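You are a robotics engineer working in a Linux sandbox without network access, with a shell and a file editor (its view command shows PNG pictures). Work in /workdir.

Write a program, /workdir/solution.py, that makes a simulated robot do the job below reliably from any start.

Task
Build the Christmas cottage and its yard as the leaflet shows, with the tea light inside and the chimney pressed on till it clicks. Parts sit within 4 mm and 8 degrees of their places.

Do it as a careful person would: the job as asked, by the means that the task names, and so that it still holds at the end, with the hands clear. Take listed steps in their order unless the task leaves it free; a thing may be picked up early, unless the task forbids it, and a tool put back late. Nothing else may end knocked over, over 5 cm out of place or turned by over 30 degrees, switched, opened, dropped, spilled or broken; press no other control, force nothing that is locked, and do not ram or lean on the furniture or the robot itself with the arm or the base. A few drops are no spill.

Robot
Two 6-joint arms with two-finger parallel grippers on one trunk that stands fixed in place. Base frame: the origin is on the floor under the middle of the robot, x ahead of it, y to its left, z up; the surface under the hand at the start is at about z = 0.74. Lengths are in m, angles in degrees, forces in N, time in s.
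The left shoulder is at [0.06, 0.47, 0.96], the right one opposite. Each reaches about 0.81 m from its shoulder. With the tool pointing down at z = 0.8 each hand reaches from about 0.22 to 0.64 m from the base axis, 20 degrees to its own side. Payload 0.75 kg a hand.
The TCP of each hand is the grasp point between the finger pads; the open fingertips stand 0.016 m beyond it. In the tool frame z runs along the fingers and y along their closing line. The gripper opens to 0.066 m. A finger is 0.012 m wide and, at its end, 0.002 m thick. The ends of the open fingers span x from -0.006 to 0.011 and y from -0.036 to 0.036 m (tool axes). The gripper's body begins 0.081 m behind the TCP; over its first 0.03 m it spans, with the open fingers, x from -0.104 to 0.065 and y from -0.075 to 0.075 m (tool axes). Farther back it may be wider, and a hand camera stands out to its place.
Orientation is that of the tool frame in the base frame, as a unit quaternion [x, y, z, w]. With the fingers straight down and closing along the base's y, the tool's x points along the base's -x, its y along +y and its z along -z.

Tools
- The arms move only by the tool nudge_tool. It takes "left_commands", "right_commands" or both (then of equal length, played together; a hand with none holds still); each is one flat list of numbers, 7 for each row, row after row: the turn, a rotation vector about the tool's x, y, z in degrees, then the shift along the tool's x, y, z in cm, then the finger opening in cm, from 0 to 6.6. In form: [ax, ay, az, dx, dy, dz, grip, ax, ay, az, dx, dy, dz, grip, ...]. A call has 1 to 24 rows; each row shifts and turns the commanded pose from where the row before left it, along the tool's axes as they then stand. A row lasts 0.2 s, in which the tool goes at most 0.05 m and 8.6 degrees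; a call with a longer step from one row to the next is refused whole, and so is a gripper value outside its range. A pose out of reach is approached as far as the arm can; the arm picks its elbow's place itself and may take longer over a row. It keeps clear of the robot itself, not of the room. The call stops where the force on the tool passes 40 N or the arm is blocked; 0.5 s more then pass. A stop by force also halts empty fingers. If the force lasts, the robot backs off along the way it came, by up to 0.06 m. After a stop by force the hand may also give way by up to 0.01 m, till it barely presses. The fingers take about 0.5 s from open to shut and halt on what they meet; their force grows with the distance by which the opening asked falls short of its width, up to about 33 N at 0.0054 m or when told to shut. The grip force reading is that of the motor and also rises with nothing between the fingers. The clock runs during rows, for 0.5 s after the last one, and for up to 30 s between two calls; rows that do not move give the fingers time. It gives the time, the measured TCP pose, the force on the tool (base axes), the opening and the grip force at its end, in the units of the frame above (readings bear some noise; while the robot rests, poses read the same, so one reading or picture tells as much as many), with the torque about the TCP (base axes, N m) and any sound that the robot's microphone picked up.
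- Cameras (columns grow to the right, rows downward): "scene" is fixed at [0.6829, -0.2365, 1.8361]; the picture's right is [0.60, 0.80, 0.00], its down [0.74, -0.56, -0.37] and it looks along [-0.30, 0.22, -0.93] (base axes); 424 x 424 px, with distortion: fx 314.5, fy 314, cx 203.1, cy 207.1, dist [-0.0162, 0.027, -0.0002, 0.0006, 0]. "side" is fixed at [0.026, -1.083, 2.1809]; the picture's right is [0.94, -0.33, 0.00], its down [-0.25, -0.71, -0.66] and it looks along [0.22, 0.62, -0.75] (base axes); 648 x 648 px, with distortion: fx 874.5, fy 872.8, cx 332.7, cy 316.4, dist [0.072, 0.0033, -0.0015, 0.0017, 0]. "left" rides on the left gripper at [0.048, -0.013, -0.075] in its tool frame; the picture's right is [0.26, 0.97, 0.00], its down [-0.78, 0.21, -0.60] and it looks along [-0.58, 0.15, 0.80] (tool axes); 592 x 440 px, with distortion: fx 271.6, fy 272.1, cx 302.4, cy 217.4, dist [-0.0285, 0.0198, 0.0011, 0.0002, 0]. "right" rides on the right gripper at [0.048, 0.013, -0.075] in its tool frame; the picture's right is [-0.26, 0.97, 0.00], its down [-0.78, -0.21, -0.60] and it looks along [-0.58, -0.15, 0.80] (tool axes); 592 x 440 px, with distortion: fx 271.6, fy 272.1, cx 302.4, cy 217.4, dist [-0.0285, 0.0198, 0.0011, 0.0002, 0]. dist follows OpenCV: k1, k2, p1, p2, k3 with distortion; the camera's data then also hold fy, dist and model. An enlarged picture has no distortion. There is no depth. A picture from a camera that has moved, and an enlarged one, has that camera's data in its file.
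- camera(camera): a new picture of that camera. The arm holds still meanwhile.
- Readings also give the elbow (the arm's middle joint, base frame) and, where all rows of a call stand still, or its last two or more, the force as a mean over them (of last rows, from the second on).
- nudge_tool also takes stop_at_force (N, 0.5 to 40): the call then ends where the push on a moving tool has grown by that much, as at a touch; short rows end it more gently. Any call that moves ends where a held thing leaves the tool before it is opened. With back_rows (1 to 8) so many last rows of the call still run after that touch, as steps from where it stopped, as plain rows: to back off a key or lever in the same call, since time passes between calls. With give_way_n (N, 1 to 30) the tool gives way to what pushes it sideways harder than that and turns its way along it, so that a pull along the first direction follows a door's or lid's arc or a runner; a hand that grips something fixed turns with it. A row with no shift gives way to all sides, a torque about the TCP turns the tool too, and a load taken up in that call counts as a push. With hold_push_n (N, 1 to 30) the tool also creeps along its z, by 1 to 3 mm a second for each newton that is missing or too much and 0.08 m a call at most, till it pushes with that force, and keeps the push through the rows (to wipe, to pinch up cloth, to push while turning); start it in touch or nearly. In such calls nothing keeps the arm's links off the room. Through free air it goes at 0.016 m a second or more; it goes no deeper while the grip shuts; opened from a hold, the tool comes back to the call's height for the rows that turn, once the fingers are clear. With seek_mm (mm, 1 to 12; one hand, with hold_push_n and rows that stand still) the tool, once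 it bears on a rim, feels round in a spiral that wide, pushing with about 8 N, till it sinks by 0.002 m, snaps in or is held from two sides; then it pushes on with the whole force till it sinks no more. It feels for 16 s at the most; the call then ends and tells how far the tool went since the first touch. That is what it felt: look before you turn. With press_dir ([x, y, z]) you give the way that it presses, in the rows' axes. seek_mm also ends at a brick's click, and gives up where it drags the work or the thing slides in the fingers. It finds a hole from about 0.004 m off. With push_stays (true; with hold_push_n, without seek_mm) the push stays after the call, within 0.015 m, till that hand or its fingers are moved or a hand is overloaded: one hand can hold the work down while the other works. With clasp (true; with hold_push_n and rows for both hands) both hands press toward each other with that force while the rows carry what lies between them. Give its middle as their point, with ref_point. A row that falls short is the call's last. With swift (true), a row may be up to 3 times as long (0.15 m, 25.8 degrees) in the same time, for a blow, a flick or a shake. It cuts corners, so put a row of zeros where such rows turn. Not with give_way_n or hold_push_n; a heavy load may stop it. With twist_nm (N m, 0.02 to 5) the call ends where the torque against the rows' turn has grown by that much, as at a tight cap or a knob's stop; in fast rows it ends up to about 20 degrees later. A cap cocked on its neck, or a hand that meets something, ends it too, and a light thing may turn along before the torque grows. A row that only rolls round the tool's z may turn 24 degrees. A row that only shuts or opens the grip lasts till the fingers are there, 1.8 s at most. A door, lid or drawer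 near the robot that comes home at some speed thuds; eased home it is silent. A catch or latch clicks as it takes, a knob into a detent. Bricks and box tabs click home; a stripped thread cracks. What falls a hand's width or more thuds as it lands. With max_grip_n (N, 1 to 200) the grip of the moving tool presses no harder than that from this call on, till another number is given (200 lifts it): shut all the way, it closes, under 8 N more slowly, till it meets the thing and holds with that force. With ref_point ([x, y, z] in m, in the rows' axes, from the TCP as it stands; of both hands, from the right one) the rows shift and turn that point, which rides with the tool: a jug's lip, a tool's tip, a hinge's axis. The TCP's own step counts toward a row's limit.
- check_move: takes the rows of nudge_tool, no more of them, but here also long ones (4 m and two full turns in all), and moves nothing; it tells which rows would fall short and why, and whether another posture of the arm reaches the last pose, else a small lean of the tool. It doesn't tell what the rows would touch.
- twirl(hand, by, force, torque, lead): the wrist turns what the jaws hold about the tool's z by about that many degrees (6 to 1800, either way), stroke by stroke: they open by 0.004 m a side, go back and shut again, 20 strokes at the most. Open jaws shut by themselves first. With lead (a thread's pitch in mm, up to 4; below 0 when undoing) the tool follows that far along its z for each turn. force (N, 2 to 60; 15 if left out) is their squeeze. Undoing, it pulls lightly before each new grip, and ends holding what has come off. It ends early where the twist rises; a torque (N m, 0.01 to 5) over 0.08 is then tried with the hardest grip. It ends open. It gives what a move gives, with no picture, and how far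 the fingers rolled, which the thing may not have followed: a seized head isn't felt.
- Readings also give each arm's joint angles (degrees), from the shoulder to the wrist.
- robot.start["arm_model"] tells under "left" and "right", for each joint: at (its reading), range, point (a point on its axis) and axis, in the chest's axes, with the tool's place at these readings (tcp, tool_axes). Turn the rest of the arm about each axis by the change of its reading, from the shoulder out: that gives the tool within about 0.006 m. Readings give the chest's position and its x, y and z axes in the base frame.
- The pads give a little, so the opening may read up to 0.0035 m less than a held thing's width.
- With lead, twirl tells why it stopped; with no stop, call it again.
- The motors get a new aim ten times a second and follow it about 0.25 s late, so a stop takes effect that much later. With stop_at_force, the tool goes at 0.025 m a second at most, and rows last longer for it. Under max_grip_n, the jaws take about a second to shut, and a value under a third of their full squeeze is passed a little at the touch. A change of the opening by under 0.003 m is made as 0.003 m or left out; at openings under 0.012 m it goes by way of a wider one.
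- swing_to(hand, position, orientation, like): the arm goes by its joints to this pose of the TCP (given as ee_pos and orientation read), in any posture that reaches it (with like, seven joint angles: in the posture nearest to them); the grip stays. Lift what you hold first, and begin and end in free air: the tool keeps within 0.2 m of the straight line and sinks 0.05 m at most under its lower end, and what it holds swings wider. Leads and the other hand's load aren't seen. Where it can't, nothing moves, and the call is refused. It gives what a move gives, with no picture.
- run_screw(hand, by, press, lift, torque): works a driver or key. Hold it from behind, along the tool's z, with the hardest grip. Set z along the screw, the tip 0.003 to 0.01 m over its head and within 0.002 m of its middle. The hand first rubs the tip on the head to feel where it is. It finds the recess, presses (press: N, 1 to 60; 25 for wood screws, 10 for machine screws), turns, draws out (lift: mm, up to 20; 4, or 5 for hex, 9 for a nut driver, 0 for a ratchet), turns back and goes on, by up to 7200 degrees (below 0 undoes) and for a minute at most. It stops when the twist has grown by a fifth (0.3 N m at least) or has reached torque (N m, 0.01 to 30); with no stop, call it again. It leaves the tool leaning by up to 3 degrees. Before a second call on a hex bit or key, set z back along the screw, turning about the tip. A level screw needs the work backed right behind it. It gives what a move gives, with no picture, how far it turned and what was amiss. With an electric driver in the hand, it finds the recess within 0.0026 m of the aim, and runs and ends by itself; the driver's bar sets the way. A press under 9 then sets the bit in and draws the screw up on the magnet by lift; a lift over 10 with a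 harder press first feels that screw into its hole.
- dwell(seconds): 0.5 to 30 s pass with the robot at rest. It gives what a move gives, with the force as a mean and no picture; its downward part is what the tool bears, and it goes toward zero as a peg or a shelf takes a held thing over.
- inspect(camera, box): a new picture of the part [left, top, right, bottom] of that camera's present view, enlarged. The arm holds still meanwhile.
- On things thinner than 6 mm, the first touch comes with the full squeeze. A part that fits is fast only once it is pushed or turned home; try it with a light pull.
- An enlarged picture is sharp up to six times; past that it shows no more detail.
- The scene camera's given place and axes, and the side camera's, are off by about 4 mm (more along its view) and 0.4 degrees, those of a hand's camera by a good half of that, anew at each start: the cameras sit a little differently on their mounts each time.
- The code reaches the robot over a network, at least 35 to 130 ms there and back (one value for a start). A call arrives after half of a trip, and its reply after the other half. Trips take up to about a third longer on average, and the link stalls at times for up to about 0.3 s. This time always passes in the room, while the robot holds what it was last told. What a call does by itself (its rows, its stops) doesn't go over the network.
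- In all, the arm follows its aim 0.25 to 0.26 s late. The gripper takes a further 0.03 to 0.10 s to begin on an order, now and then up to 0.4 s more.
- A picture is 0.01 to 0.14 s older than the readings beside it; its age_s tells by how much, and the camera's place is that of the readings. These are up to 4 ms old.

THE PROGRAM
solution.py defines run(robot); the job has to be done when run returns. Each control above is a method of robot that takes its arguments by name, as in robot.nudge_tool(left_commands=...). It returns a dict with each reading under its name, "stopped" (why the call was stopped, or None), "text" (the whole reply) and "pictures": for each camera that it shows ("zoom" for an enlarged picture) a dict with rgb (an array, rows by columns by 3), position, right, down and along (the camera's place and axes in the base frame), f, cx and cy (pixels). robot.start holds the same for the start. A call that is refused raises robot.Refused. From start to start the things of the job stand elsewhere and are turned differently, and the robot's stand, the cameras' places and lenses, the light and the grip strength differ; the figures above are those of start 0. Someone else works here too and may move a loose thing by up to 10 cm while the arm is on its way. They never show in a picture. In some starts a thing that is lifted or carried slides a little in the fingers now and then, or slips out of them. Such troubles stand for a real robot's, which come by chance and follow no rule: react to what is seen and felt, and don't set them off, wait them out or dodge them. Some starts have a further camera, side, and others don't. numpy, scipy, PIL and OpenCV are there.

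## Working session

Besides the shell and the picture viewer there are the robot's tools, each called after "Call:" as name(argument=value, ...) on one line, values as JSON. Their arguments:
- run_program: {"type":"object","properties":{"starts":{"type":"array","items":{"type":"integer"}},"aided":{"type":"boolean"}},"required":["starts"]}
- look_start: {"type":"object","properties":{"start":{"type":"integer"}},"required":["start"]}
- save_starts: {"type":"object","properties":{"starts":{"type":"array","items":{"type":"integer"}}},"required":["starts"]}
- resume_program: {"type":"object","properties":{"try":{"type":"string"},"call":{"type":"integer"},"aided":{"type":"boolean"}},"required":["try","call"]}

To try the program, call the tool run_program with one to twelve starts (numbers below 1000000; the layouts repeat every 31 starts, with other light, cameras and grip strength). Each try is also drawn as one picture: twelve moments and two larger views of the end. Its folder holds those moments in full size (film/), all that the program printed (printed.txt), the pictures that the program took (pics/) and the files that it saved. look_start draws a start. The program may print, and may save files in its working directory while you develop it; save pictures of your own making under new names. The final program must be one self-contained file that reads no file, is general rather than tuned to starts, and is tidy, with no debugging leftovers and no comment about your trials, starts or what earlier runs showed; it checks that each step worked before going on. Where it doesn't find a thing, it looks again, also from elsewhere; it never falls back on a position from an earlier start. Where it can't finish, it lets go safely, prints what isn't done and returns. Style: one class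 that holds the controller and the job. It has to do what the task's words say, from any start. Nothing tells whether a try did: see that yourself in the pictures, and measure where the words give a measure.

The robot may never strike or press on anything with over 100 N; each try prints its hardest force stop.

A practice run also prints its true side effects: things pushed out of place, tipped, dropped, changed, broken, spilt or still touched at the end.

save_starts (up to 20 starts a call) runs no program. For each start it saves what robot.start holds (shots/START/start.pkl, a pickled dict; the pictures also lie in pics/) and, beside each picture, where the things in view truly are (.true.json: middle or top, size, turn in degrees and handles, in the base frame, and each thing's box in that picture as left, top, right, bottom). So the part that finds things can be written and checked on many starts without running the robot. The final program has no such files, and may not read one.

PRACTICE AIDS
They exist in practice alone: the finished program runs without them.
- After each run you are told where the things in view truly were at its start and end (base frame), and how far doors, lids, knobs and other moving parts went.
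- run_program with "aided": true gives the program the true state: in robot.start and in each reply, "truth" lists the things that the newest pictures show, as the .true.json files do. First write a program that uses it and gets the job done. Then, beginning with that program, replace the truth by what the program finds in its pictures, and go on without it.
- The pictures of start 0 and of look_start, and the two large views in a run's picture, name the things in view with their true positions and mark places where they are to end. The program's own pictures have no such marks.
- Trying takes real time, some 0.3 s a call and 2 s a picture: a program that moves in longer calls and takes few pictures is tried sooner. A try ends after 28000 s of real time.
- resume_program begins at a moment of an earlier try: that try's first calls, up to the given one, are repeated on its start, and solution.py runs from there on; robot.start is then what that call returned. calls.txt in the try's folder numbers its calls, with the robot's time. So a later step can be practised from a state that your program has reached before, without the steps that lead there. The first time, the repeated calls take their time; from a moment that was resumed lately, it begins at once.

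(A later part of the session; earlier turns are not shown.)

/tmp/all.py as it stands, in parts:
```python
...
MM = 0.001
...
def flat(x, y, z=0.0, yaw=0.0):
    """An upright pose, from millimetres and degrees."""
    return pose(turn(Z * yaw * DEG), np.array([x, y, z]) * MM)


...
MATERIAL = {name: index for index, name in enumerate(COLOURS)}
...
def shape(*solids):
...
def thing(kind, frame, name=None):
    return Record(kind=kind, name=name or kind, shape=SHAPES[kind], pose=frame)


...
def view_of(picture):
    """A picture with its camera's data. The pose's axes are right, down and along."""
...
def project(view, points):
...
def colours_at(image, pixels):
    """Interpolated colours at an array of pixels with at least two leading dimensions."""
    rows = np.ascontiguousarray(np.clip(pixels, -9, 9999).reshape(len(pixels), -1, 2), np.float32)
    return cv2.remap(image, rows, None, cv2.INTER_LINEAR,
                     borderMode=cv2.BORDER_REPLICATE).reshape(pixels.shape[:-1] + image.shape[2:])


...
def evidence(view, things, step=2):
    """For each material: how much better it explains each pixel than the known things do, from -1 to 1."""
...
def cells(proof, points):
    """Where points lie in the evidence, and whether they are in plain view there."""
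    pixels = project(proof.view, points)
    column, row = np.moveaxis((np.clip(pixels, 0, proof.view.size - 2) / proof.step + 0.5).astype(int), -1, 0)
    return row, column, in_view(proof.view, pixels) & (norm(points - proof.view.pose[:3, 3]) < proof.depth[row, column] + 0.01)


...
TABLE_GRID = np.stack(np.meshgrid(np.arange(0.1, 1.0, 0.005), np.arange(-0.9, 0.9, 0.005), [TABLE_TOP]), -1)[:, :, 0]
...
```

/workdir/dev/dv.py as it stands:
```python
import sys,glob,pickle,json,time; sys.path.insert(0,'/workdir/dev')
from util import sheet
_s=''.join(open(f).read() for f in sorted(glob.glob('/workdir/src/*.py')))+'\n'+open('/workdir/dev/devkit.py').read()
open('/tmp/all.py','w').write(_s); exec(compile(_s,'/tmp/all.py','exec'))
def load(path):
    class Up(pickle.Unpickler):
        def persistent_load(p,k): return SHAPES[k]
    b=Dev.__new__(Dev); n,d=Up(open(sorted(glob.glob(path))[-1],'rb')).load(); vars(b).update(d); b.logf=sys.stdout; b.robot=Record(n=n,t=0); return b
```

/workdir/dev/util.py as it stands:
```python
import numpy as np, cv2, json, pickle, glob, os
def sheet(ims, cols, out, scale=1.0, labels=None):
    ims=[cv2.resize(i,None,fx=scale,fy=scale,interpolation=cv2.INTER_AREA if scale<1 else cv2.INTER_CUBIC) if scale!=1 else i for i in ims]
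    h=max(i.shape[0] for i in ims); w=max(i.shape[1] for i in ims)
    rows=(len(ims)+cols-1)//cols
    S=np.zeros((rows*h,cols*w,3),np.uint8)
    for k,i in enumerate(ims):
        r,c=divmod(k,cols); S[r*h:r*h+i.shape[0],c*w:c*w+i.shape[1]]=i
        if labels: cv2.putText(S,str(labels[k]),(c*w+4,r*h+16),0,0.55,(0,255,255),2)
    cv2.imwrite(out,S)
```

```bash
cd /workdir && dev/lg 20 | cut -c1-170
```

```text
[188 0s] ===== post 3 0s real
[188 0s] PLAN post 3 0.0s start left 10/r0 0.00 end left 10/r0 0.02 
[200 249s] hover [ 0.09  1.22 18.34  0.19  0.    0.12]
[201 250s] touch [-0.73  0.39 13.12  0.27  0.09  0.04]
[202 251s] press [-0.52  0.04 10.32  0.03  0.18  0.12]
[203 252s] lower -2.00 [-0.07  0.11 -0.2   0.02  0.19  0.03]
[205 252s] lowered [ 0.17 -0.24 -0.06 -0.08  0.02  0.08]
[211 256s] RESULT post 3 [ 0.09  0.08  0.03 -0.12  0.06  0.16]
[211 256s] ===== post 4 30s real
[211 256s] PLAN post 4 0.1s start left 10/r0 0.02 end left 10/r0 0.02 
[220 273s] closed post 4 17.20 18.00 [ 1.52 -0.    0.24  0.   -0.13  0.  ]
[222 276s] PLAN post 4 0.0s start left 9/r0 0.00 end left 9/r0 0.01 
[237 307s] hover [-0.21 -2.05 19.33 -0.47 -0.2  -0.18]
[238 309s] touch [ 0.3  -1.19 14.62 -0.23 -0.2  -0.28]
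[239 310s] press [ 0.4  -0.92 14.41 -0.15 -0.2   0.07]
[243 315s] hover [-0.75  0.64 17.54  0.    0.01 -0.13]
[244 316s] touch [-0.37  1.15 13.93  0.11  0.13 -0.01]
[245 318s] press [-0.62  0.95  9.23  0.21  0.36  0.22]
[246 319s] lower -2.00 [-0.14  0.58  0.24  0.08  0.15  0.2 ]
[248 319s] lowered [ 0.07  0.32  0.1  -0.06 -0.12  0.31]
[254 322s] RESULT post 4 [ 0.1   0.2  -0.04  0.02 -0.01  1.03]
[254 322s] ===== tea light 106s real
[262 332s]    option [ 0.34 -0.19  0.76] 4.63 0.63 1.49 [249.] [272] [-0.58 -0.27  0.02 -1.19  4.29 -0.43]
[262 332s]    option [ 0.34 -0.2   0.76] 21.08 0.54 1.21 [217.] [260] [-3.5   3.26 -3.8   3.14 17.75 -0.68]
[262 332s]    option [ 0.34 -0.2   0.78] 155.88 0.40 0.96 [65.] [204] [ 0.51  1.29 -1.6  -3.89 -4.83  3.1 ]
[262 332s]    option [ 0.33 -0.2   0.78] 135.00 0.45 0.79 [57.] [222] [-1.59 -3.67 -0.86  2.38 -0.95  3.75]
[262 332s]    option [ 0.33 -0.2   0.77] 34.89 0.35 0.77 [43.] [247] [ 1.2   0.61 -2.2  -0.15 -2.6  -1.75]
[262 332s] PIN#86 tea light True [ 336.23 -191.44  776.57] tilt 1
[262 332s] PLAN tea light 1.2s start right -10/r0 0.02 end right -10/r0 0.68 
[271 353s] closed tea light 36.00 38.00 [ 0.04 -0.    0.06  0.    0.11 -0.  ]
[273 356s] PLAN tea light 0.1s start right -9/r0 0.00 end right -9/r0 0.91 
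[282 386s] TROUBLE the tea light sits badly in the fingers
[283 389s] PLAN tea light 0.1s start right -8/r0 0.00 end right -8/r0 0.62 
[299 422s] hover [-0.62 -1.28  7.44 -0.11  0.28  0.04]
[300 423s] touch [-0.01 -0.38  2.03 -0.21  0.2   0.12]
[301 424s] press [ 0.28 -0.28  0.83 -0.21  0.2   0.11]
[302 425s] lower -2.00 [ 0.48  0.35  0.74  0.09  0.   -0.06]
[304 425s] lowered [ 0.56  1.    0.4   0.37 -0.06  0.04]
[310 429s] RESULT tea light [ 0.51 -0.14 -0.28  0.68 -0.2  -0.05]
[310 429s] ===== gable 1 200s real
[310 429s] PLAN gable 1 0.1s start left 10/r0 0.02 end left 10/r0 0.02 
[318 444s] closed gable 1 2.60 4.00 [-0.48  0.   -0.16  0.    0.1  -0.  ]
[320 447s] PLAN gable 1 0.0s start left 10/r0 0.00 end left 10/r0 0.02 
[335 476s] hover [-0.64  0.01 71.89 -0.13 -0.02 -0.11]
[336 477s] touch [-0.92  0.18 68.18  0.1   0.09 -0.1 ]
[337 478s] press [-3.16 -0.82 64.25  0.1   0.67  0.25]
[338 479s] lower 48.25 [-0.7   0.24 48.25  0.42  0.33  0.13]
[339 481s] lower 32.25 [-0.99  0.15 31.36  0.28  0.11  0.09]
[340 482s] lower 15.36 [-0.42 -0.81 14.16  0.26  0.13  0.06]
[341 483s] lower -2.00 [ 0.43 -1.95  0.27  0.01  0.04  0.02]
[343 483s] lowered [ 0.17 -1.54  0.91 -0.1   0.13 -0.07]
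[349 487s] RESULT gable 1 [ 2.04 -0.63  3.17  1.78 -1.53 -1.88]
[349 487s] PLAN gable 1 0.1s start left 10/r0 0.03 end left 10/r0 0.02 
[358 505s] closed gable 1 2.60 4.00 [-0.35 -0.    0.05 -0.    0.2   0.  ]
[360 508s] PLAN gable 1 0.0s start left 10/r0 0.00 end left 10/r0 0.02 
[362 514s] TROUBLE there is no free way
[363 517s] PLAN gable 1 0.0s start left 10/r0 0.00 end left 10/r0 0.02 
[375 529s] hover [ 1.37 -0.96 73.4  -0.17 -0.41 -0.21]
[376 530s] touch [-0.18 -0.05 67.73 -0.01  0.16  0.  ]
[377 532s] press [ 1.05  1.81 63.63  0.44  0.03 -0.05]
[378 533s] lower 47.63 [ 0.87  0.61 48.64  0.1   0.04  0.07]
[379 534s] lower 32.64 [ 0.7   0.85 32.54  0.21  0.04  0.03]
[380 536s] lower 16.54 [ 0.42  0.59 16.54  0.21  0.04 -0.  ]
[381 537s] lower -2.00 [ 0.71 -1.59  0.64  0.08  0.05 -0.13]
[383 537s] lowered [ 1.45 -0.65  0.73  0.23 -0.32 -0.12]
[389 541s] RESULT gable 1 [-1.1  -0.45  2.06  0.22  1.56 -0.03]
[389 541s] ===== gable 2 323s real
[389 541s] PLAN gable 2 0.1s start left 10/r0 0.01 end left 10/r0 0.02 
[398 558s] closed gable 2 2.60 4.00 [-0.78 -0.   -0.12  0.    0.03 -0.  ]
[400 561s] PLAN gable 2 0.0s start left 10/r0 0.00 end left 10/r0 0.02 
[415 590s] hover [-0.28 -1.81 73.95 -0.24 -0.01 -0.16]
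[416 591s] touch [ 0.32 -0.48 69.44 -0.03 -0.01  0.08]
[417 593s] press [-2.27  0.14 64.11  0.21  0.55  0.1 ]
[418 594s] lower 48.11 [-0.95 -0.13 47.22 -0.03  0.22 -0.08]
[419 596s] lower 31.22 [-0.94 -0.23 29.41 -0.05  0.23 -0.11]
[420 597s] lower 13.41 [-0.62 -0.74 13.41 -0.06  0.24 -0.13]
[421 598s] lower -2.00 [-0.37 -1.74  0.62 -0.31  0.04 -0.18]
[423 598s] lowered [-1.25 -1.4   0.44 -0.34  0.31 -0.24]
[429 603s] RESULT gable 2 [ 0.57 -1.11  2.41  0.11 -0.82  1.36]
[429 603s] ===== window wall 378s real
[429 603s] PLAN window wall 0.2s start left 0/r0 0.00 end left 0/r0 0.15 
[437 616s] closed window wall 2.60 4.00 [-0.08 -0.   -0.62 -0.    0.03 -0.  ]
[439 619s] PLAN window wall 0.0s start left 0/r0 0.00 end left 0/r0 0.17 
[453 647s] hover [ 1.13 -0.88 73.7  -0.18 -0.37 -0.06]
[454 648s] touch [ 0.06  0.4  68.5   0.15 -0.22 -0.07]
[455 649s] press [-1.71  2.89 61.18  0.82  0.4   0.01]
[456 651s] lower 45.18 [-0.42  0.27 45.26  0.23  0.04 -0.03]
[457 652s] lower 29.26 [-0.34 -0.71 29.1   0.23  0.05 -0.13]
[458 653s] lower 13.10 [-0.86  0.22 12.55  0.22  0.07 -0.16]
[459 655s] lower -2.00 [ 0.41 -0.15 -0.11  0.13 -0.   -0.26]
[461 655s] lowered [ 0.18  0.78 -0.71  0.74  0.03 -0.41]
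[467 658s] RESULT window wall [-0.33 -0.26 -0.04  0.13  0.43 -0.29]
[467 658s] ===== door wall 435s real
[467 658s] PLAN door wall 0.2s start left 0/r0 0.01 end left 0/r0 0.06 
[476 678s] closed door wall 2.60 4.00 [ 0.15  0.   -1.13 -0.    0.01 -0.  ]
[478 681s] PLAN door wall 0.0s start left 0/r0 0.00 end left 0/r0 0.09 
[491 703s] hover [-0.36 -0.29 74.22 -0.08 -0.13  0.05]
[492 705s] touch [ 0.24  0.02 68.62  0.   -0.05  0.12]
[493 706s] press [-0.72  1.72 63.51  0.42  0.18  0.11]
[494 708s] lower 47.51 [-0.2   0.28 46.32  0.   -0.04  0.08]
[495 709s] lower 30.32 [-0.05 -0.19 30.73 -0.08 -0.12  0.06]
[496 711s] lower 14.73 [-0.27  0.25 14.42 -0.   -0.03  0.03]
[497 712s] lower -2.00 [-0.02 -0.52 -0.28 -0.17 -0.02  0.18]
[499 712s] lowered [ 0.04 -0.11 -0.22 -0.14  0.18 -0.07]
[505 716s] RESULT door wall [-0.29 -0.44  0.09  0.04  0.63  0.15]
[505 716s] ===== roof 491s real
[514 730s]    option [0.57 0.3  0.76] 0.00 0.74 27.84 [331.] [563] [ 0.07  3.17 -0.39  0.18  0.13 -2.67]
[514 730s]    option [0.57 0.34 0.76] 0.00 0.41 15.51 [192.] [536] [-1.26  0.41 -0.38  0.17  0.2   4.88]
[514 730s]    option [0.56 0.3  0.76] 0.00 0.33 11.91 [75.] [533] [ 0.47 -0.58  0.09 -0.03  0.06  0.12]
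[514 730s]    option [0.58 0.29 0.76] 0.00 0.33 11.44 [76.] [499] [ 0.59 -1.49  0.17  0.14 -0.01 -2.74]
[514 730s]    option [0.58 0.3  0.76] 0.00 0.33 11.35 [68.] [511] [ 0.36  1.15  0.    0.05  0.09 -2.33]
[514 730s] PIN#151 roof True [567.99 304.53 793.04] tilt 0
[514 730s] PLAN roof 0.1s start left 10/r0 0.02 end left 10/r0 0.02 
[521 739s] closed roof 13.20 14.00 [ 0.12 -0.    1.15  0.   -0.16  0.  ]
[523 742s] PLAN roof 0.0s start left 9/r0 0.00 end left 9/r0 0.01 
[538 775s] hover [-0.17  1.51 12.81  0.29  0.02 -0.17]
[539 776s] touch [ 0.53 -0.36 10.64 -0.21 -0.15  0.21]
[540 777s] press [-2.29  0.85  3.07  0.38  0.55  0.27]
[541 778s] lower -2.00 [-0.4  -0.34  0.64 -0.14 -0.07  0.2 ]
[543 778s] lowered [-0.55 -0.05  0.41  0.17 -0.2   0.06]
[549 782s] RESULT roof [-0.44 -0.1   0.55  0.04 -0.22 -0.04]
[549 782s] ===== chimney 560s real
[560 804s]    option [0.25 0.32 0.75] 47.02 0.67 0.31 [11.] [80] [-1.67 -1.17 -0.05  0.86 -0.66 -1.05]
[560 804s]    option [0.25 0.33 0.75] 55.25 0.56 0.29 [6.] [97] [-0.29 -0.1   0.04 -0.35 -0.74  0.07]
[560 804s]    option [0.25 0.29 0.74] 35.56 0.53 0.26 [7.] [74] [-1.3   0.44  0.07 -0.55 -1.85  0.1 ]
[560 804s]    option [0.25 0.28 0.75] 38.48 0.27 0.20 [13.] [121] [ 0.29  0.19 -0.28  0.73  0.79 -0.71]
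[560 804s]    option [0.24 0.28 0.74] 41.36 0.41 0.19 [21.] [94] [ 0.12 -0.46 -0.02  0.89  0.31 -2.37]
[560 804s] PIN#164 chimney False [257.7  322.29 749.71] tilt 60
[578 835s]    option [0.24 0.39 0.75] 80.95 0.36 0.13 [14.] [85] [-0.99 -1.45 -0.    0.73  2.27 -0.63]
[578 835s]    option [0.27 0.43 0.75] 75.87 0.91 0.10 [8.] [18] [-1.62 -0.81  0.18 -0.02  0.4  -1.49]
[578 835s]    option [0.24 0.38 0.75] 87.90 0.23 0.10 [38.] [107] [-0.3  -2.82 -0.18  0.22 -1.99  4.45]
[578 835s]    option [0.24 0.31 0.74] 55.97 0.13 0.06 [4.] [113] [ 1.1   0.57 -0.25 -0.21  1.71  1.8 ]
[578 835s]    option [0.3  0.42 0.75] 69.73 0.76 0.04 [3.] [21] [-0.48 -0.78 -0.03  0.12 -0.06  0.26]
[578 835s] PIN#170 chimney True [271.15 411.8  752.2 ] tilt 76
[578 835s] PLAN chimney 0.2s start left 45/r0 0.48 end left 45/r0 0.29 
[582 844s] TROUBLE the chimney is not where it was expected
[591 858s]    option [0.25 0.37 0.74] 39.51 0.77 0.36 [14.] [70] [-0.93 -1.3   0.06  1.3  -1.14 -1.91]
[591 858s]    option [0.24 0.41 0.74] 57.90 0.77 0.35 [13.] [87] [-2.14 -0.07 -0.55  0.47  5.17  1.08]
[591 858s]    option [0.24 0.42 0.74] 75.91 0.70 0.34 [11.] [84] [-1.71 -0.9  -0.33  0.72  0.62 -0.72]
[591 858s]    option [0.25 0.39 0.74] 56.71 0.62 0.31 [9.] [93] [-0.43 -0.84 -0.26  1.48  0.41 -0.2 ]
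[591 858s]    option [0.25 0.39 0.75] 49.23 0.68 0.29 [5.] [77] [-1.28 -0.5  -0.12  0.58 -1.59 -2.34]
[591 858s] PIN#176 chimney True [254.15 367.28 750.72] tilt 39
[591 858s] PLAN chimney 0.0s start left 20/r0 0.06 end left 20/r0 0.06 
[595 869s] TROUBLE the chimney is not where it was expected
[606 891s]    option [0.24 0.39 0.75] 84.23 0.46 0.24 [14.] [97] [ 0.16 -2.14  0.39  1.57  3.6   2.56]
[606 891s]    option [0.24 0.39 0.74] 73.44 0.50 0.23 [11.] [86] [-0.49  1.12  0.27  1.3   2.18  0.99]
[606 891s]    option [0.24 0.4  0.74] 80.51 0.53 0.21 [7.] [87] [ 1.38  0.43 -0.26  1.05  1.72  2.22]
[606 891s]    option [0.24 0.42 0.74] 79.00 0.48 0.21 [8.] [89] [1.17 0.26 0.12 0.54 0.92 2.78]
[606 891s]    option [0.24 0.38 0.74] 63.12 0.36 0.20 [9.] [97] [ 0.13 -1.15  0.03  1.48  0.52 -2.39]
[606 891s] PIN#182 chimney False [254.15 367.28 750.72] tilt 39
[625 925s]    option [0.24 0.3  0.74] 56.30 0.53 0.32 [18.] [101] [-0.15 -1.65 -0.16  1.03 -0.51 -1.78]
[625 925s]    option [0.25 0.32 0.75] 42.34 0.65 0.30 [16.] [82] [-0.3  -0.51  0.39  1.96 -1.8  -0.59]
[625 925s]    option [0.25 0.29 0.74] 39.98 0.56 0.30 [13.] [92] [-0.41  0.69  0.14  1.44  0.42 -0.28]
[625 925s]    option [0.25 0.3  0.74] 50.68 0.60 0.29 [13.] [93] [-0.29 -0.67 -0.09  0.47  0.03 -1.8 ]
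[625 925s]    option [0.26 0.33 0.75] 44.07 0.52 0.28 [9.] [81] [-0.88  0.33  0.06 -0.92 -1.54 -0.86]
[625 925s] PIN#188 chimney False [257.45 333.58 748.48] tilt 68
[644 960s]    option [0.25 0.29 0.74] 42.42 0.74 0.31 [20.] [88] [-2.13 -1.12 -0.73  4.39  2.21 -1.93]
[644 960s]    option [0.25 0.3  0.75] 48.43 0.78 0.30 [13.] [78] [-0.91 -1.54 -0.29  3.27 -0.91 -1.36]
[644 960s]    option [0.25 0.32 0.75] 55.64 0.68 0.18 [6.] [61] [-0.68 -0.12  0.04 -0.23 -0.77 -1.1 ]
[644 960s]    option [0.25 0.3  0.74] 69.43 0.39 0.18 [19.] [101] [ 0.22  0.95  0.22 -3.66 -0.21  0.93]
[644 960s]    option [0.25 0.32 0.74] 46.32 0.63 0.17 [12.] [69] [-1.19 -0.1  -0.43  2.08  1.85 -0.88]
[644 960s] PIN#194 chimney True [253.52 284.93 749.19] tilt 46
[644 960s] PLAN chimney 0.1s start left 20/r0 0.23 end left 20/r0 0.06 
[648 969s] TROUBLE the chimney is not where it was expected
[659 991s]    option [0.26 0.3  0.75] 46.82 0.40 0.17 [6.] [64] [-0.86  0.11 -0.04  0.13 -0.45 -1.61]
[659 991s]    option [0.25 0.29 0.75] 41.44 0.43 0.14 [9.] [65] [-1.8  -0.1  -0.03  0.63 -1.76 -0.86]
[659 991s]    option [0.25 0.31 0.75] 49.45 0.45 0.12 [11.] [57] [-1.31 -0.13  0.21 -0.61 -1.09 -0.87]
[659 991s]    option [0.26 0.32 0.75] 49.41 0.30 0.11 [7.] [68] [-0.44  0.02  0.3  -1.57 -0.86 -0.08]
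[659 991s]    option [0.26 0.33 0.75] 53.93 0.36 0.10 [7.] [61] [-0.12  0.65  0.28 -2.   -0.87  0.92]
[659 991s] PIN#200 chimney False [253.52 284.93 749.19] tilt 46
[678 1027s]    option [0.24 0.29 0.74] 50.40 0.54 0.32 [18.] [105] [-0.21  0.82  0.19  1.89  1.07 -1.77]
[678 1027s]    option [0.25 0.32 0.75] 47.91 0.64 0.31 [13.] [82] [-0.87  0.08  0.28 -0.78 -2.18 -0.95]
[678 1027s]    option [0.25 0.3  0.75] 47.09 0.63 0.30 [8.] [96] [-1.01 -0.26 -0.1   0.21 -0.86  0.07]
[678 1027s]    option [0.25 0.33 0.74] 61.63 0.48 0.28 [13.] [110] [ 0.28 -1.97 -0.27  3.51  1.53 -0.46]
[678 1027s]    option [0.26 0.33 0.75] 48.81 0.46 0.27 [10.] [90] [-0.24  0.3  -0.03 -0.45 -0.33  0.14]
[678 1027s] PIN#206 chimney False [260.11 325.76 750.25] tilt 54
[697 1062s]    option [0.25 0.33 0.74] 43.92 0.61 0.32 [16.] [97] [ 0.07 -1.63 -0.08 -0.61  0.68 -0.4 ]
[697 1062s]    option [0.24 0.33 0.74] 50.03 0.49 0.31 [16.] [104] [-0.78  0.25  0.09  2.23  1.84 -1.6 ]
[697 1062s]    option [0.25 0.35 0.75] 53.49 0.63 0.30 [12.] [101] [-0.4   1.51  0.   -2.01 -0.52  1.28]
[697 1062s]    option [0.25 0.36 0.75] 41.71 0.57 0.28 [6.] [82] [-1.43  0.53  0.12 -0.7  -1.98 -0.81]
[697 1062s]    option [0.25 0.33 0.74] 47.46 0.44 0.28 [19.] [124] [ 1.15 -1.79 -0.2   3.14  2.19 -2.15]
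[697 1062s] PIN#212 chimney False [256.71 370.45 750.34] tilt 59
[716 1097s]    option [0.25 0.29 0.74] 43.23 0.87 0.22 [8.] [55] [-1.73  0.11 -0.    0.01 -2.02 -0.89]
[716 1097s]    option [0.26 0.3  0.75] 48.29 0.60 0.21 [6.] [60] [-1.27  0.08  0.1  -0.17 -1.32 -1.84]
[716 1097s]    option [0.25 0.31 0.74] 52.30 0.75 0.21 [13.] [66] [-2.06  0.5  -0.64  3.27  0.13 -0.08]
[716 1097s]    option [0.25 0.3  0.74] 37.80 0.64 0.19 [15.] [64] [-0.33 -0.82 -0.18  2.44  1.28 -1.26]
[716 1097s]    option [0.26 0.32 0.75] 55.62 0.62 0.18 [11.] [78] [-1.28  0.93 -0.86  5.02 -0.26 -0.38]
[716 1097s] PIN#218 chimney True [253.99 285.02 755.63] tilt 42
[716 1097s] PLAN chimney 0.2s start left 20/r0 0.20 end left 20/r0 0.06 
[720 1108s] TROUBLE the chimney is not where it was expected
[731 1130s]    option [0.26 0.3  0.75] 43.03 0.43 0.21 [13.] [81] [-1.65  0.86 -0.55  2.25 -1.52 -1.51]
[731 1130s]    option [0.25 0.29 0.75] 39.34 0.55 0.19 [14.] [86] [-2.    0.54 -0.69  2.1   0.83  0.34]
[731 1130s]    option [0.25 0.28 0.74] 36.28 0.43 0.15 [18.] [86] [-1.43  0.87 -0.15 -0.45  0.08 -0.23]
[731 1130s]    option [0.25 0.3  0.75] 71.92 0.28 0.14 [16.] [103] [ 0.15 -1.3  -0.26  1.2   0.4  -0.86]
[731 1130s]    option [0.26 0.32 0.75] 48.94 0.32 0.12 [12.] [72] [-1.    0.05  0.06  0.13 -0.87 -0.65]
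[731 1130s] PIN#224 chimney False [253.99 285.02 755.63] tilt 42
[750 1165s]    option [0.24 0.37 0.75] 81.20 0.47 0.25 [23.] [91] [-2.    1.01  0.41  0.52  2.71  2.38]
[750 1165s]    option [0.24 0.35 0.75] 83.74 0.45 0.23 [12.] [91] [ 0.34  0.28  0.4   0.96  1.61 -2.76]
[750 1165s]    option [0.24 0.33 0.74] 78.39 0.44 0.23 [9.] [91] [-1.02 -0.24  0.12  0.02 -0.53 -0.45]
[750 1165s]    option [0.24 0.33 0.75] 93.55 0.48 0.22 [8.] [91] [-0.42  0.14  0.11  0.22  0.09  1.57]
[750 1165s]    option [0.25 0.38 0.75] 75.75 0.46 0.22 [14.] [90] [ 0.42 -0.01 -0.09  1.44  1.4   0.99]
[750 1165s] PIN#230 chimney False [260.13 325.05 750.29] tilt 56
[769 1201s]    option [0.25 0.29 0.75] 46.64 0.56 0.21 [9.] [75] [ 0.7   1.78  0.62 -4.86 -1.41  2.69]
[769 1201s]    option [0.26 0.3  0.75] 41.99 0.25 0.14 [9.] [79] [-0.43 -0.02  0.31 -1.15 -0.91  0.35]
[769 1201s]    option [0.25 0.31 0.75] 66.91 0.29 0.13 [10.] [99] [ 0.28 -0.41 -0.06 -0.18  0.44  0.58]
[769 1201s]    option [0.25 0.31 0.74] 64.52 0.21 0.09 [15.] [94] [ 0.91 -1.51 -0.12  0.97  0.96 -0.15]
[769 1201s]    option [0.25 0.33 0.75] 48.56 0.22 0.06 [7.] [72] [-0.39  0.33  0.44 -1.14  0.05  0.54]
[769 1201s] PIN#236 chimney False [261.97 285.35 756.55] tilt 45
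[795 1243s]    option [0.24 0.3  0.74] 52.75 0.59 0.33 [17.] [99] [-0.04 -1.2  -0.11  0.01  0.35 -2.06]
[795 1243s]    option [0.24 0.29 0.74] 51.82 0.52 0.33 [11.] [108] [-0.38  0.16 -0.22  0.89  2.9  -1.92]
[795 1243s]    option [0.25 0.31 0.74] 55.51 0.56 0.32 [13.] [101] [ 0.41 -0.22 -0.05 -0.08  0.79  0.81]
[795 1243s]    option [0.25 0.31 0.75] 46.67 0.66 0.31 [11.] [90] [-0.55 -1.28  0.29 -0.11 -1.22 -0.88]
[795 1243s]    option [0.25 0.29 0.74] 35.48 0.64 0.30 [15.] [90] [ 0.4   0.48 -0.07  0.5   1.43  0.43]
[795 1243s] PIN#245 chimney False [258.56 330.34 749.7 ] tilt 63
[814 1279s]    option [0.24 0.34 0.74] 52.25 0.56 0.34 [18.] [100] [-1.3  -0.57 -0.54  0.19  1.55  1.78]
[814 1279s]    option [0.24 0.33 0.74] 52.00 0.53 0.32 [18.] [102] [-1.49 -0.85  0.08 -0.61  0.72 -0.06]
[814 1279s]    option [0.25 0.36 0.75] 57.32 0.57 0.30 [13.] [112] [ 0.88  0.24 -0.15  0.78  1.77  1.08]
[814 1279s]    option [0.25 0.37 0.75] 50.88 0.52 0.25 [6.] [96] [-0.28  1.3   0.21 -2.53 -0.72  0.88]
[814 1279s]    option [0.25 0.39 0.75] 71.15 0.40 0.23 [11.] [110] [ 0.44 -1.68 -0.12  0.89  0.16 -0.19]
[814 1279s] PIN#251 chimney False [260.62 373.21 753.4 ] tilt 69
[822 1289s] TROUBLE the chimney can't be found
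[840 1319s]    option [0.24 0.3  0.74] 57.83 0.54 0.32 [16.] [108] [ 0.03 -1.03 -0.23  1.52  0.34  1.18]
[840 1319s]    option [0.25 0.33 0.75] 56.39 0.59 0.31 [13.] [101] [-0.46 -1.14  0.01  1.34  1.23 -1.56]
[840 1319s]    option [0.25 0.31 0.75] 39.61 0.68 0.31 [10.] [71] [-0.2   0.79  0.25 -1.43 -0.99  0.29]
[840 1319s]    option [0.24 0.29 0.74] 47.07 0.59 0.30 [15.] [106] [-0.72 -0.91 -0.27  1.89  3.53 -1.65]
[840 1319s]    option [0.25 0.31 0.74] 39.93 0.65 0.30 [10.] [94] [0.7  0.08 0.05 0.68 1.03 0.12]
[840 1319s] PIN#260 chimney False [261.82 326.9  755.18] tilt 58
[859 1354s]    option [0.25 0.31 0.75] 46.43 0.61 0.31 [10.] [93] [-2.13 -0.11 -0.5   2.81  0.18 -1.4 ]
[859 1354s]    option [0.24 0.3  0.74] 41.57 0.62 0.28 [14.] [93] [ 0.35 -1.72 -0.32  3.14  1.35 -2.02]
[859 1354s]    option [0.25 0.32 0.74] 63.23 0.48 0.27 [13.] [107] [ 0.94 -0.88 -0.29  2.22  1.43 -0.37]
[859 1354s]    option [0.24 0.28 0.74] 49.57 0.44 0.26 [13.] [104] [-0.85 -0.11  0.05 -0.7   0.07  0.17]
[859 1354s]    option [0.25 0.29 0.75] 47.28 0.34 0.25 [9.] [121] [ 0.37 -0.63 -0.04  0.69  0.89 -0.43]
[859 1354s] PIN#266 chimney False [258.58 311.64 749.67] tilt 64
[885 1395s]    option [0.25 0.3  0.75] 46.57 0.63 0.30 [16.] [79] [-1.12 -1.46  0.07  2.29 -1.43 -2.3 ]
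[885 1395s]    option [0.25 0.31 0.74] 55.35 0.55 0.26 [13.] [106] [ 0.57 -0.98 -0.14  2.37  1.19 -0.9 ]
[885 1395s]    option [0.26 0.3  0.74] 36.16 0.43 0.25 [13.] [76] [-0.96  0.72  0.19 -3.06 -2.92  0.34]
[885 1395s]    option [0.24 0.29 0.74] 51.24 0.40 0.23 [17.] [111] [-2.2   2.7  -1.11 -1.94  6.68  1.79]
[885 1395s]    option [0.25 0.32 0.74] 72.93 0.37 0.23 [20.] [113] [ 0.05 -0.56 -0.62  2.48  1.17 -0.33]
[885 1395s] PIN#275 chimney False [256.38 311.42 747.71] tilt 69
[904 1429s]    option [0.25 0.34 0.74] 40.47 0.78 0.39 [16.] [91] [-1.61  0.58 -0.01 -0.61 -0.74 -0.23]
[904 1429s]    option [0.25 0.36 0.74] 43.23 0.72 0.37 [11.] [89] [-1.2   0.13 -0.19  1.07  0.62 -0.37]
[904 1429s]    option [0.25 0.35 0.74] 48.14 0.80 0.37 [13.] [69] [-1.42  0.04 -0.01 -0.39 -1.57 -0.54]
[904 1429s]    option [0.25 0.32 0.74] 40.02 0.71 0.37 [17.] [93] [-2.39  0.25 -0.44  1.21  1.05 -2.77]
[904 1429s]    option [0.25 0.38 0.74] 47.85 0.79 0.36 [15.] [92] [-0.63 -0.34 -0.1   1.18  0.33 -0.45]
[904 1429s] PIN#281 chimney True [253.86 337.38 750.96] tilt 40
[904 1429s] PLAN chimney 0.1s start left 20/r0 0.06 end left 20/r0 0.06 
[908 1438s] TROUBLE the chimney is not where it was expected
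[919 1458s]    option [0.24 0.37 0.75] 86.13 0.43 0.23 [22.] [101] [-1.38 -1.33  1.24  2.44  4.63  0.15]
[919 1458s]    option [0.25 0.38 0.74] 79.93 0.53 0.22 [9.] [97] [ 0.87 -0.34  0.1  -0.33 -0.21  0.8 ]
[919 1458s]    option [0.24 0.38 0.75] 91.36 0.41 0.21 [14.] [95] [ 0.42 -1.4   0.08 -0.62 -1.84 -2.97]
[919 1458s]    option [0.24 0.35 0.75] 81.02 0.41 0.21 [20.] [102] [ 0.51 -0.58  0.45  1.26  1.01 -6.21]
[919 1458s]    option [0.24 0.36 0.74] 76.21 0.50 0.21 [19.] [92] [ 1.51  1.84  0.31 -3.3  -2.01  4.3 ]
[919 1458s] PIN#287 chimney False [253.86 337.38 750.96] tilt 40
[938 1495s]    option [0.25 0.31 0.75] 43.49 0.57 0.29 [8.] [78] [-1.4   0.34  0.28 -1.1  -2.72 -0.52]
[938 1495s]    option [0.25 0.29 0.74] 47.55 0.47 0.28 [13.] [102] [-1.46 -0.36 -0.12  0.94  0.44 -0.94]
[938 1495s]    option [0.24 0.3  0.74] 75.93 0.34 0.24 [8.] [119] [ 0.1  -0.75 -0.14  0.43  1.64 -0.26]
[938 1495s]    option [0.24 0.28 0.74] 55.23 0.40 0.22 [11.] [99] [-0.84 -0.76 -0.09 -0.01 -0.78 -0.62]
[938 1495s]    option [0.26 0.33 0.75] 44.67 0.36 0.21 [6.] [84] [-0.42  0.35  0.2  -1.61 -1.23  0.81]
[938 1495s] PIN#293 chimney False [256.37 321.56 747.72] tilt 66
[957 1530s]    option [0.25 0.34 0.74] 42.21 0.79 0.39 [21.] [88] [-1.38  0.75 -0.06  0.01 -0.91  0.18]
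[957 1530s]    option [0.25 0.36 0.74] 46.89 0.67 0.36 [13.] [88] [-0.68  0.06  0.45 -1.42 -2.96 -0.54]
[957 1530s]    option [0.25 0.35 0.75] 58.49 0.69 0.35 [19.] [77] [-1.82  1.47 -0.14 -1.44 -0.7  -0.58]
[957 1530s]    option [0.25 0.38 0.74] 58.74 0.74 0.34 [15.] [96] [ 0.1  -0.57  0.24 -1.61 -1.1  -0.82]
[957 1530s]    option [0.26 0.38 0.75] 51.68 0.64 0.32 [10.] [70] [-1.07 -0.34 -0.09  1.01 -1.19 -1.49]
[957 1530s] PIN#299 chimney True [253.67 339.84 750.88] tilt 41
[957 1530s] PLAN chimney 0.0s start left 20/r0 0.07 end left 20/r0 0.06 
[961 1538s] TROUBLE the chimney is not where it was expected
[972 1559s]    option [0.25 0.33 0.75] 43.41 0.73 0.36 [10.] [77] [-1.92 -1.26 -0.35  1.7   0.17 -3.03]
[972 1559s]    option [0.25 0.34 0.74] 56.24 0.55 0.32 [14.] [99] [-0.32 -0.53  0.53 -2.91 -3.42 -2.33]
[972 1559s]    option [0.24 0.31 0.74] 58.49 0.50 0.32 [6.] [107] [-1.06 -0.23  0.16 -0.15 -1.49 -0.53]
[972 1559s]    option [0.25 0.35 0.75] 69.87 0.39 0.22 [10.] [104] [ 0.23 -0.29  0.47 -4.11 -1.89 -0.58]
[972 1559s]    option [0.26 0.35 0.75] 50.46 0.29 0.21 [6.] [111] [-1.08 -0.62 -0.16  1.8  -1.82 -0.66]
[972 1559s] PIN#305 chimney False [253.67 339.84 750.88] tilt 41
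[991 1594s]    option [0.25 0.3  0.75] 47.88 0.62 0.30 [16.] [81] [-1.79 -1.48 -0.35  3.   -0.52 -1.63]
[991 1594s]    option [0.25 0.31 0.75] 54.33 0.59 0.29 [17.] [101] [ 0.13 -1.37 -0.66  3.79  0.58 -1.85]
[991 1594s]    option [0.24 0.28 0.74] 51.97 0.41 0.22 [12.] [98] [ 0.19 -0.09  0.25  0.19 -1.12 -0.39]
[991 1594s]    option [0.25 0.32 0.74] 70.74 0.40 0.21 [7.] [108] [-0.95  0.88 -0.6   2.81  2.13  2.26]
[991 1594s]    option [0.24 0.31 0.75] 95.67 0.28 0.15 [13.] [108] [-0.29 -0.23 -0.25 -1.04 -0.86 -0.41]
[991 1594s] PIN#311 chimney False [256.22 313.16 747.86] tilt 68
[1010 1630s]    option [0.25 0.33 0.74] 42.26 0.81 0.41 [15.] [85] [-1.19 -2.28  0.16  1.15 -2.52 -3.39]
[1010 1630s]    option [0.25 0.36 0.74] 41.23 0.78 0.37 [13.] [83] [-0.94  0.47  0.28 -0.95 -2.3  -0.51]
[1010 1630s]    option [0.25 0.37 0.74] 49.33 0.82 0.36 [7.] [70] [-1.21  0.53  0.09 -1.21 -0.98 -1.74]
[1010 1630s]    option [0.25 0.35 0.74] 50.48 0.85 0.35 [8.] [62] [-1.02  0.59  0.05 -0.95 -1.72  0.08]
[1010 1630s]    option [0.25 0.36 0.74] 71.17 0.56 0.33 [14.] [107] [-0.87  0.89 -0.45  0.98  2.76  1.69]
[1010 1630s] PIN#317 chimney True [253.03 322.66 750.5 ] tilt 41
[1010 1630s] PLAN chimney 0.1s start left 20/r0 0.07 end left 20/r0 0.06 
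[1014 1638s] TROUBLE the chimney is not where it was expected
Traceback (most recent call last):
  File "solution.py", line 1829, in run
    try: body(b)
         ~~~~^^^
  File "solution.py", line 1841, in body
    b.current=name; b.log('=====',name,'%.0fs real'%(time.time()-b.t0)); b.persist(b.build,name,parent,spot); b.save(name)
                                                                         ~~~~~~~~~^^^^^^^^^^^^^^^^^^^^^^^^^^
  File "solution.py", line 1706, in persist
    raise Trouble(reason)
<run_path>.Trouble: the chimney is not where it was expected
```

```bash
cd /workdir && tar czf bak/ctx6a.tgz src dev; ls runs/020_start0/*.pkl | grep -v pin; grep -c . runs/020_start0/calls.txt; tail -2 runs/020_start0/calls.txt; python - <<'E'
import cv2,numpy as np
a=cv2.imread('/workdir/runs/020_start0/see/pin164.jpg'); b=cv2.imread('/workdir/runs/020_start0/film.png')[600:]
k=b.shape[1]/a.shape[1]; a=cv2.resize(a,None,fx=k,fy=k)
cv2.imwrite('/workdir/v/t.png',np.vstack([a[:,:b.shape[1]],b]))
E
```

```text
runs/020_start0/cp_doorwall_505.pkl
runs/020_start0/cp_end_1014.pkl
runs/020_start0/cp_gable1_389.pkl
runs/020_start0/cp_gable2_429.pkl
runs/020_start0/cp_post3_211.pkl
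runs/020_start0/cp_post4_254.pkl
runs/020_start0/cp_roof_549.pkl
runs/020_start0/cp_tealight_310.pkl
runs/020_start0/cp_windowwall_467.pkl
1014
1013 1638.2 s camera
1014 1638.2 s inspect
```

View /workdir/v/t.png

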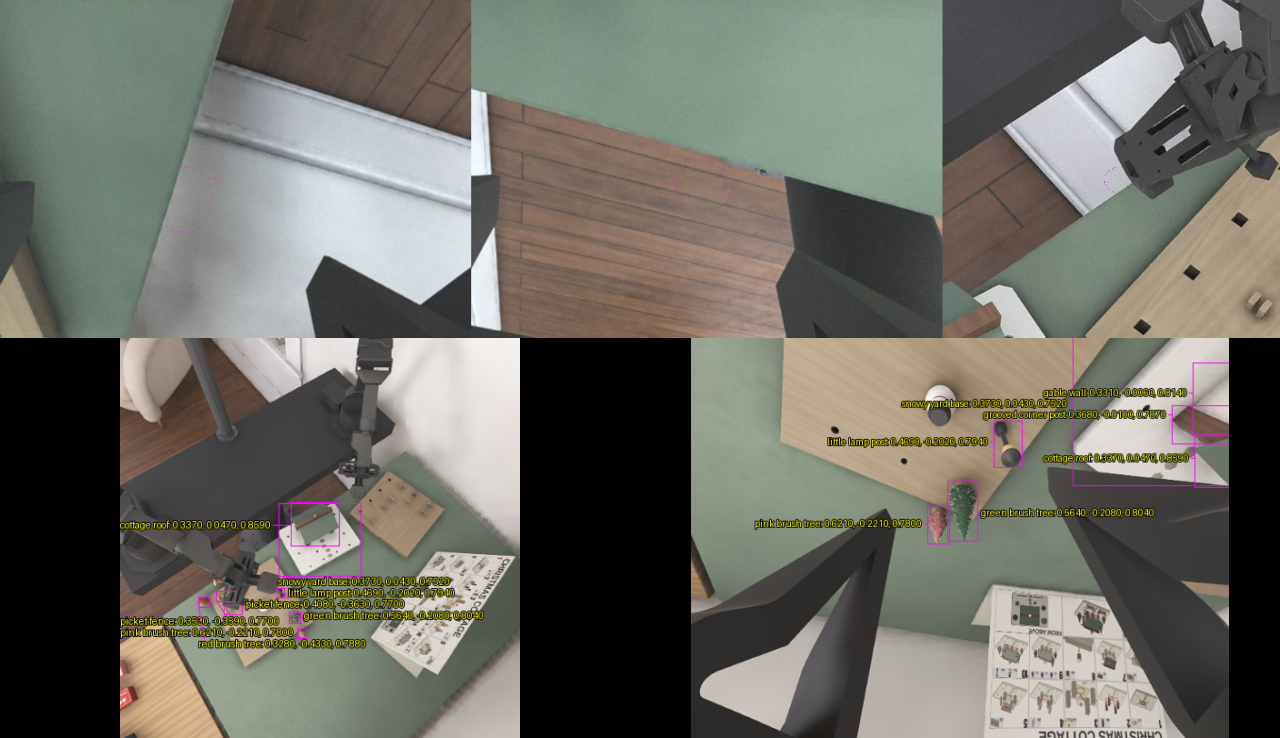

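```bash
cd /workdir && export OMP_NUM_THREADS=1 OPENBLAS_NUM_THREADS=1 && cat dev/sv.py && cat > dev/t6.py <<'E'
from dv import *
ims=[]
for s in range(16):
    st=pickle.load(open('/workdir/shots/%d/start.pkl'%s,'rb'))
    v=view_of(st['pictures']['scene'])
    proof = evidence(v, [thing("backdrop", flat(550, 0, 520))],1)
    row, column, plain = cells(proof, TABLE_GRID)
    cost = proof.cost[row, column]
    green = ndimage.binary_opening(plain & (cost[..., MATERIAL["table"]] < np.minimum(cost[..., MATERIAL["hand"]], 1.4)),iterations=3)
    P=TABLE_GRID[green][:,:2]/MM
    (cx,cy),(w,h),a=cv2.minAreaRect(P.astype(np.float32))
    c=cv2.boxPoints(((cx,cy),(w,h),a)); c=c[np.argsort(c[:,0])[:2]]; c=c[np.argsort(c[:,1])]
    print(s,'ang %.1f'%((a+45)%90-45),c.ravel().round(0))
    im=colours_at(v.rgb,project(v,TABLE_GRID))[...,::-1].astype(np.uint8).copy(); im[green&~ndimage.binary_erosion(green)]=(0,0,255)
    ims.append(im[40:330,:150].transpose(1,0,2)[::-1,::-1])
cv2.imwrite('/workdir/v/t.png',np.vstack([np.hstack(ims[i:i+4]) for i in range(0,16,4)]))
E
python dev/t6.py; grep -h -A0 "option\|PIN" runs/015_start*/log.txt | grep -B5 PIN | awk '/PIN/{print l, $0; l=""; next} l==""{l=$0}' | cut -c1-200 | head -14
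```

```text
from lay import *
class Replay:
    Refused=Exception
    def __init__(s,rec): s.rec=rec; s.start=rec[0]; s.i=0
    def __getattr__(s,n):
        def f(**k): s.i+=1; return s.rec[s.i]
        return f
def begin(S):
    os.makedirs(f'/tmp/sv/{S}',exist_ok=True); os.chdir(f'/tmp/sv/{S}')
    b=Dev(Replay(pickle.load(open(f'/workdir/runs/014_start{S}/rec.pkl','rb')))); A=list(b.arms.values())
    for a in A: b.calibrate(a)
    for a in A: b.read(b.robot.swing_to())
    sc=b.shoot('scene'); sc.views+=b.shoot('scene',[1]).views+b.shoot('scene',[1]).views
    return b,sc,[b.shoot(a.hand) for a in A]
def check(b,S):
    out=[]
    for it in b.things.values():
        key={'post':'corner','tea light':'tea','window wall':'window','door wall':'door'}.get(it.kind,it.kind.split()[0])
        T=[t for t in truth(S) if key in t['name']]
        if not T or it.name in('post 2','post 3','post 4','gable 1','gable 2','door wall','window wall','fence 2'): continue
        m=carry(it.pose,it.shape.middle); t=min(T,key=lambda t:norm(m-t['centre']))
        tilt=np.degrees(np.arccos(np.clip(it.pose[2,2],-1,1)))
        out.append('%s %.0f/%.0f%s'%(it.name[:4],norm((m-t['centre'])[:2])*1e3,(m-t['centre'])[2]*1e3,' y%.0f'%((np.degrees(yaw_of(it.pose))-t['yaw']+90)%(360 if it.kind=='base' else 180)-90) if it.kind in('base','roof','post','fence') else ' t%.0f:%.0f'%(tilt,t['tilt'])))
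    c=b.things['chimney'].pose; print(S,' | '.join(out),'| chim',c[:3,3],'t%.0f'%np.degrees(np.arccos(np.clip(c[2,2],-1,1))))
if __name__=='__main__':
  for S in map(int,sys.argv[1:]):
    b,sc,H=begin(S); t0=time.time(); spots=b.measure_table(sc); far=flat(0,0,-5000); ok=[]
    for n in BOARDS:
        it=b.add(n,n,far,SEATED)
        for name,kind,spot in STOCK.get(n,()): b.add(name,kind,far@flat(*spot),SEATED,it)
        b.trials=[]; ok.append(b.find_board(it,[sc]+H))
    t1=time.time(); b.measure_leaflet(sc,spots)
    for h in H: b.observe(h,list(b.things.values()))
    sh=[]
    for n in ('roof','green tree','red tree','pink tree','tea light','chimney'):
        it=b.add(n,n,far,SEATED); o=b.options(it,[sc]+H); sh.append('%.2f'%o[0].share+'(%.2f)'%(max([p.score for p in o if norm(p.pose[:3,3]-o[0].pose[:3,3])>.05]+[0])/o[0].score) if o else 'none')
        if o: b.relocate(it,o[0].pose,spread_of(4,8))
    print(S,ok,[np.r_[f.shape.solids[0].low[:2],f.shape.solids[0].high[1]] for f in b.fixed[::2]],sh,'%.0fs %.0fs'%(t1-t0,time.time()-t1)); check(b,S)
    cv2.imwrite('all.png',np.hstack([draw(v,b.others(),list(b.things.values()))[:424] for s in [sc]+H for v in b.aimed(s).views[-2:]]))
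    b.save('sv')
0 ang 0.0 [ 260. -590.  260.  610.]
1 ang 0.0 [ 215. -525.  215.  715.]
2 ang 0.0 [ 270. -580.  270.  620.]
3 ang 0.4 [ 272. -592.  263.  621.]
4 ang 0.0 [ 265. -580.  265.  620.]
5 ang 0.0 [ 265. -585.  265.  615.]
6 ang 0.0 [ 270. -585.  270.  610.]
7 ang 0.0 [ 255. -585.  255.  630.]
8 ang 0.0 [ 205. -485.  205.  720.]
9 ang 0.0 [ 270. -590.  270.  620.]
10 ang 0.0 [ 265. -580.  265.  615.]
11 ang 0.6 [ 330. -476.  318.  721.]
12 ang 0.3 [ 320. -538.  314.  667.]
13 ang 0.0 [ 270. -595.  270.  610.]
14 ang 0.0 [ 270. -585.  270.  625.]
15 ang 0.0 [ 265. -490.  265.  705.]
[21 35s]    option [0.51 0.26 0.76] 0.00 0.73 28.44 [404.] [553] [ 0.62  3.17 -0.67 -0.44  0.11  0.4 ] [21 35s] PIN#16 roof True [513.34 266.85 792.58] tilt 0
-- [30 49s] PIN#19 green tree True [ 533.72 -106.95  782.4 ] tilt 46
-- [38 60s] PIN#22 pink tree True [ 696.38 -317.27  756.16] tilt 106
-- [48 76s] PIN#25 red tree True [ 604.15 -435.58  789.56] tilt 0
-- [57 89s] PIN#28 tea light True [ 316.36 -263.16  764.9 ] tilt 39
-- [66 107s] PIN#31 chimney True [ 587.69 -202.71  767.14] tilt 85
-- [20 38s] PIN#16 roof True [561.9  276.97 792.34] tilt 0
-- [29 54s] PIN#19 green tree True [ 616.51 -268.67  798.55] tilt 1
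-- [39 71s] PIN#22 pink tree True [ 557.82 -297.24  786.54] tilt 0
-- [48 83s] PIN#25 red tree True [ 584.06 -554.85  755.37] tilt 104
-- [58 101s] PIN#28 tea light True [ 303.06 -303.84  764.3 ] tilt 43
-- [67 118s] PIN#31 chimney True [ 511.18 -215.48  766.87] tilt 87
```

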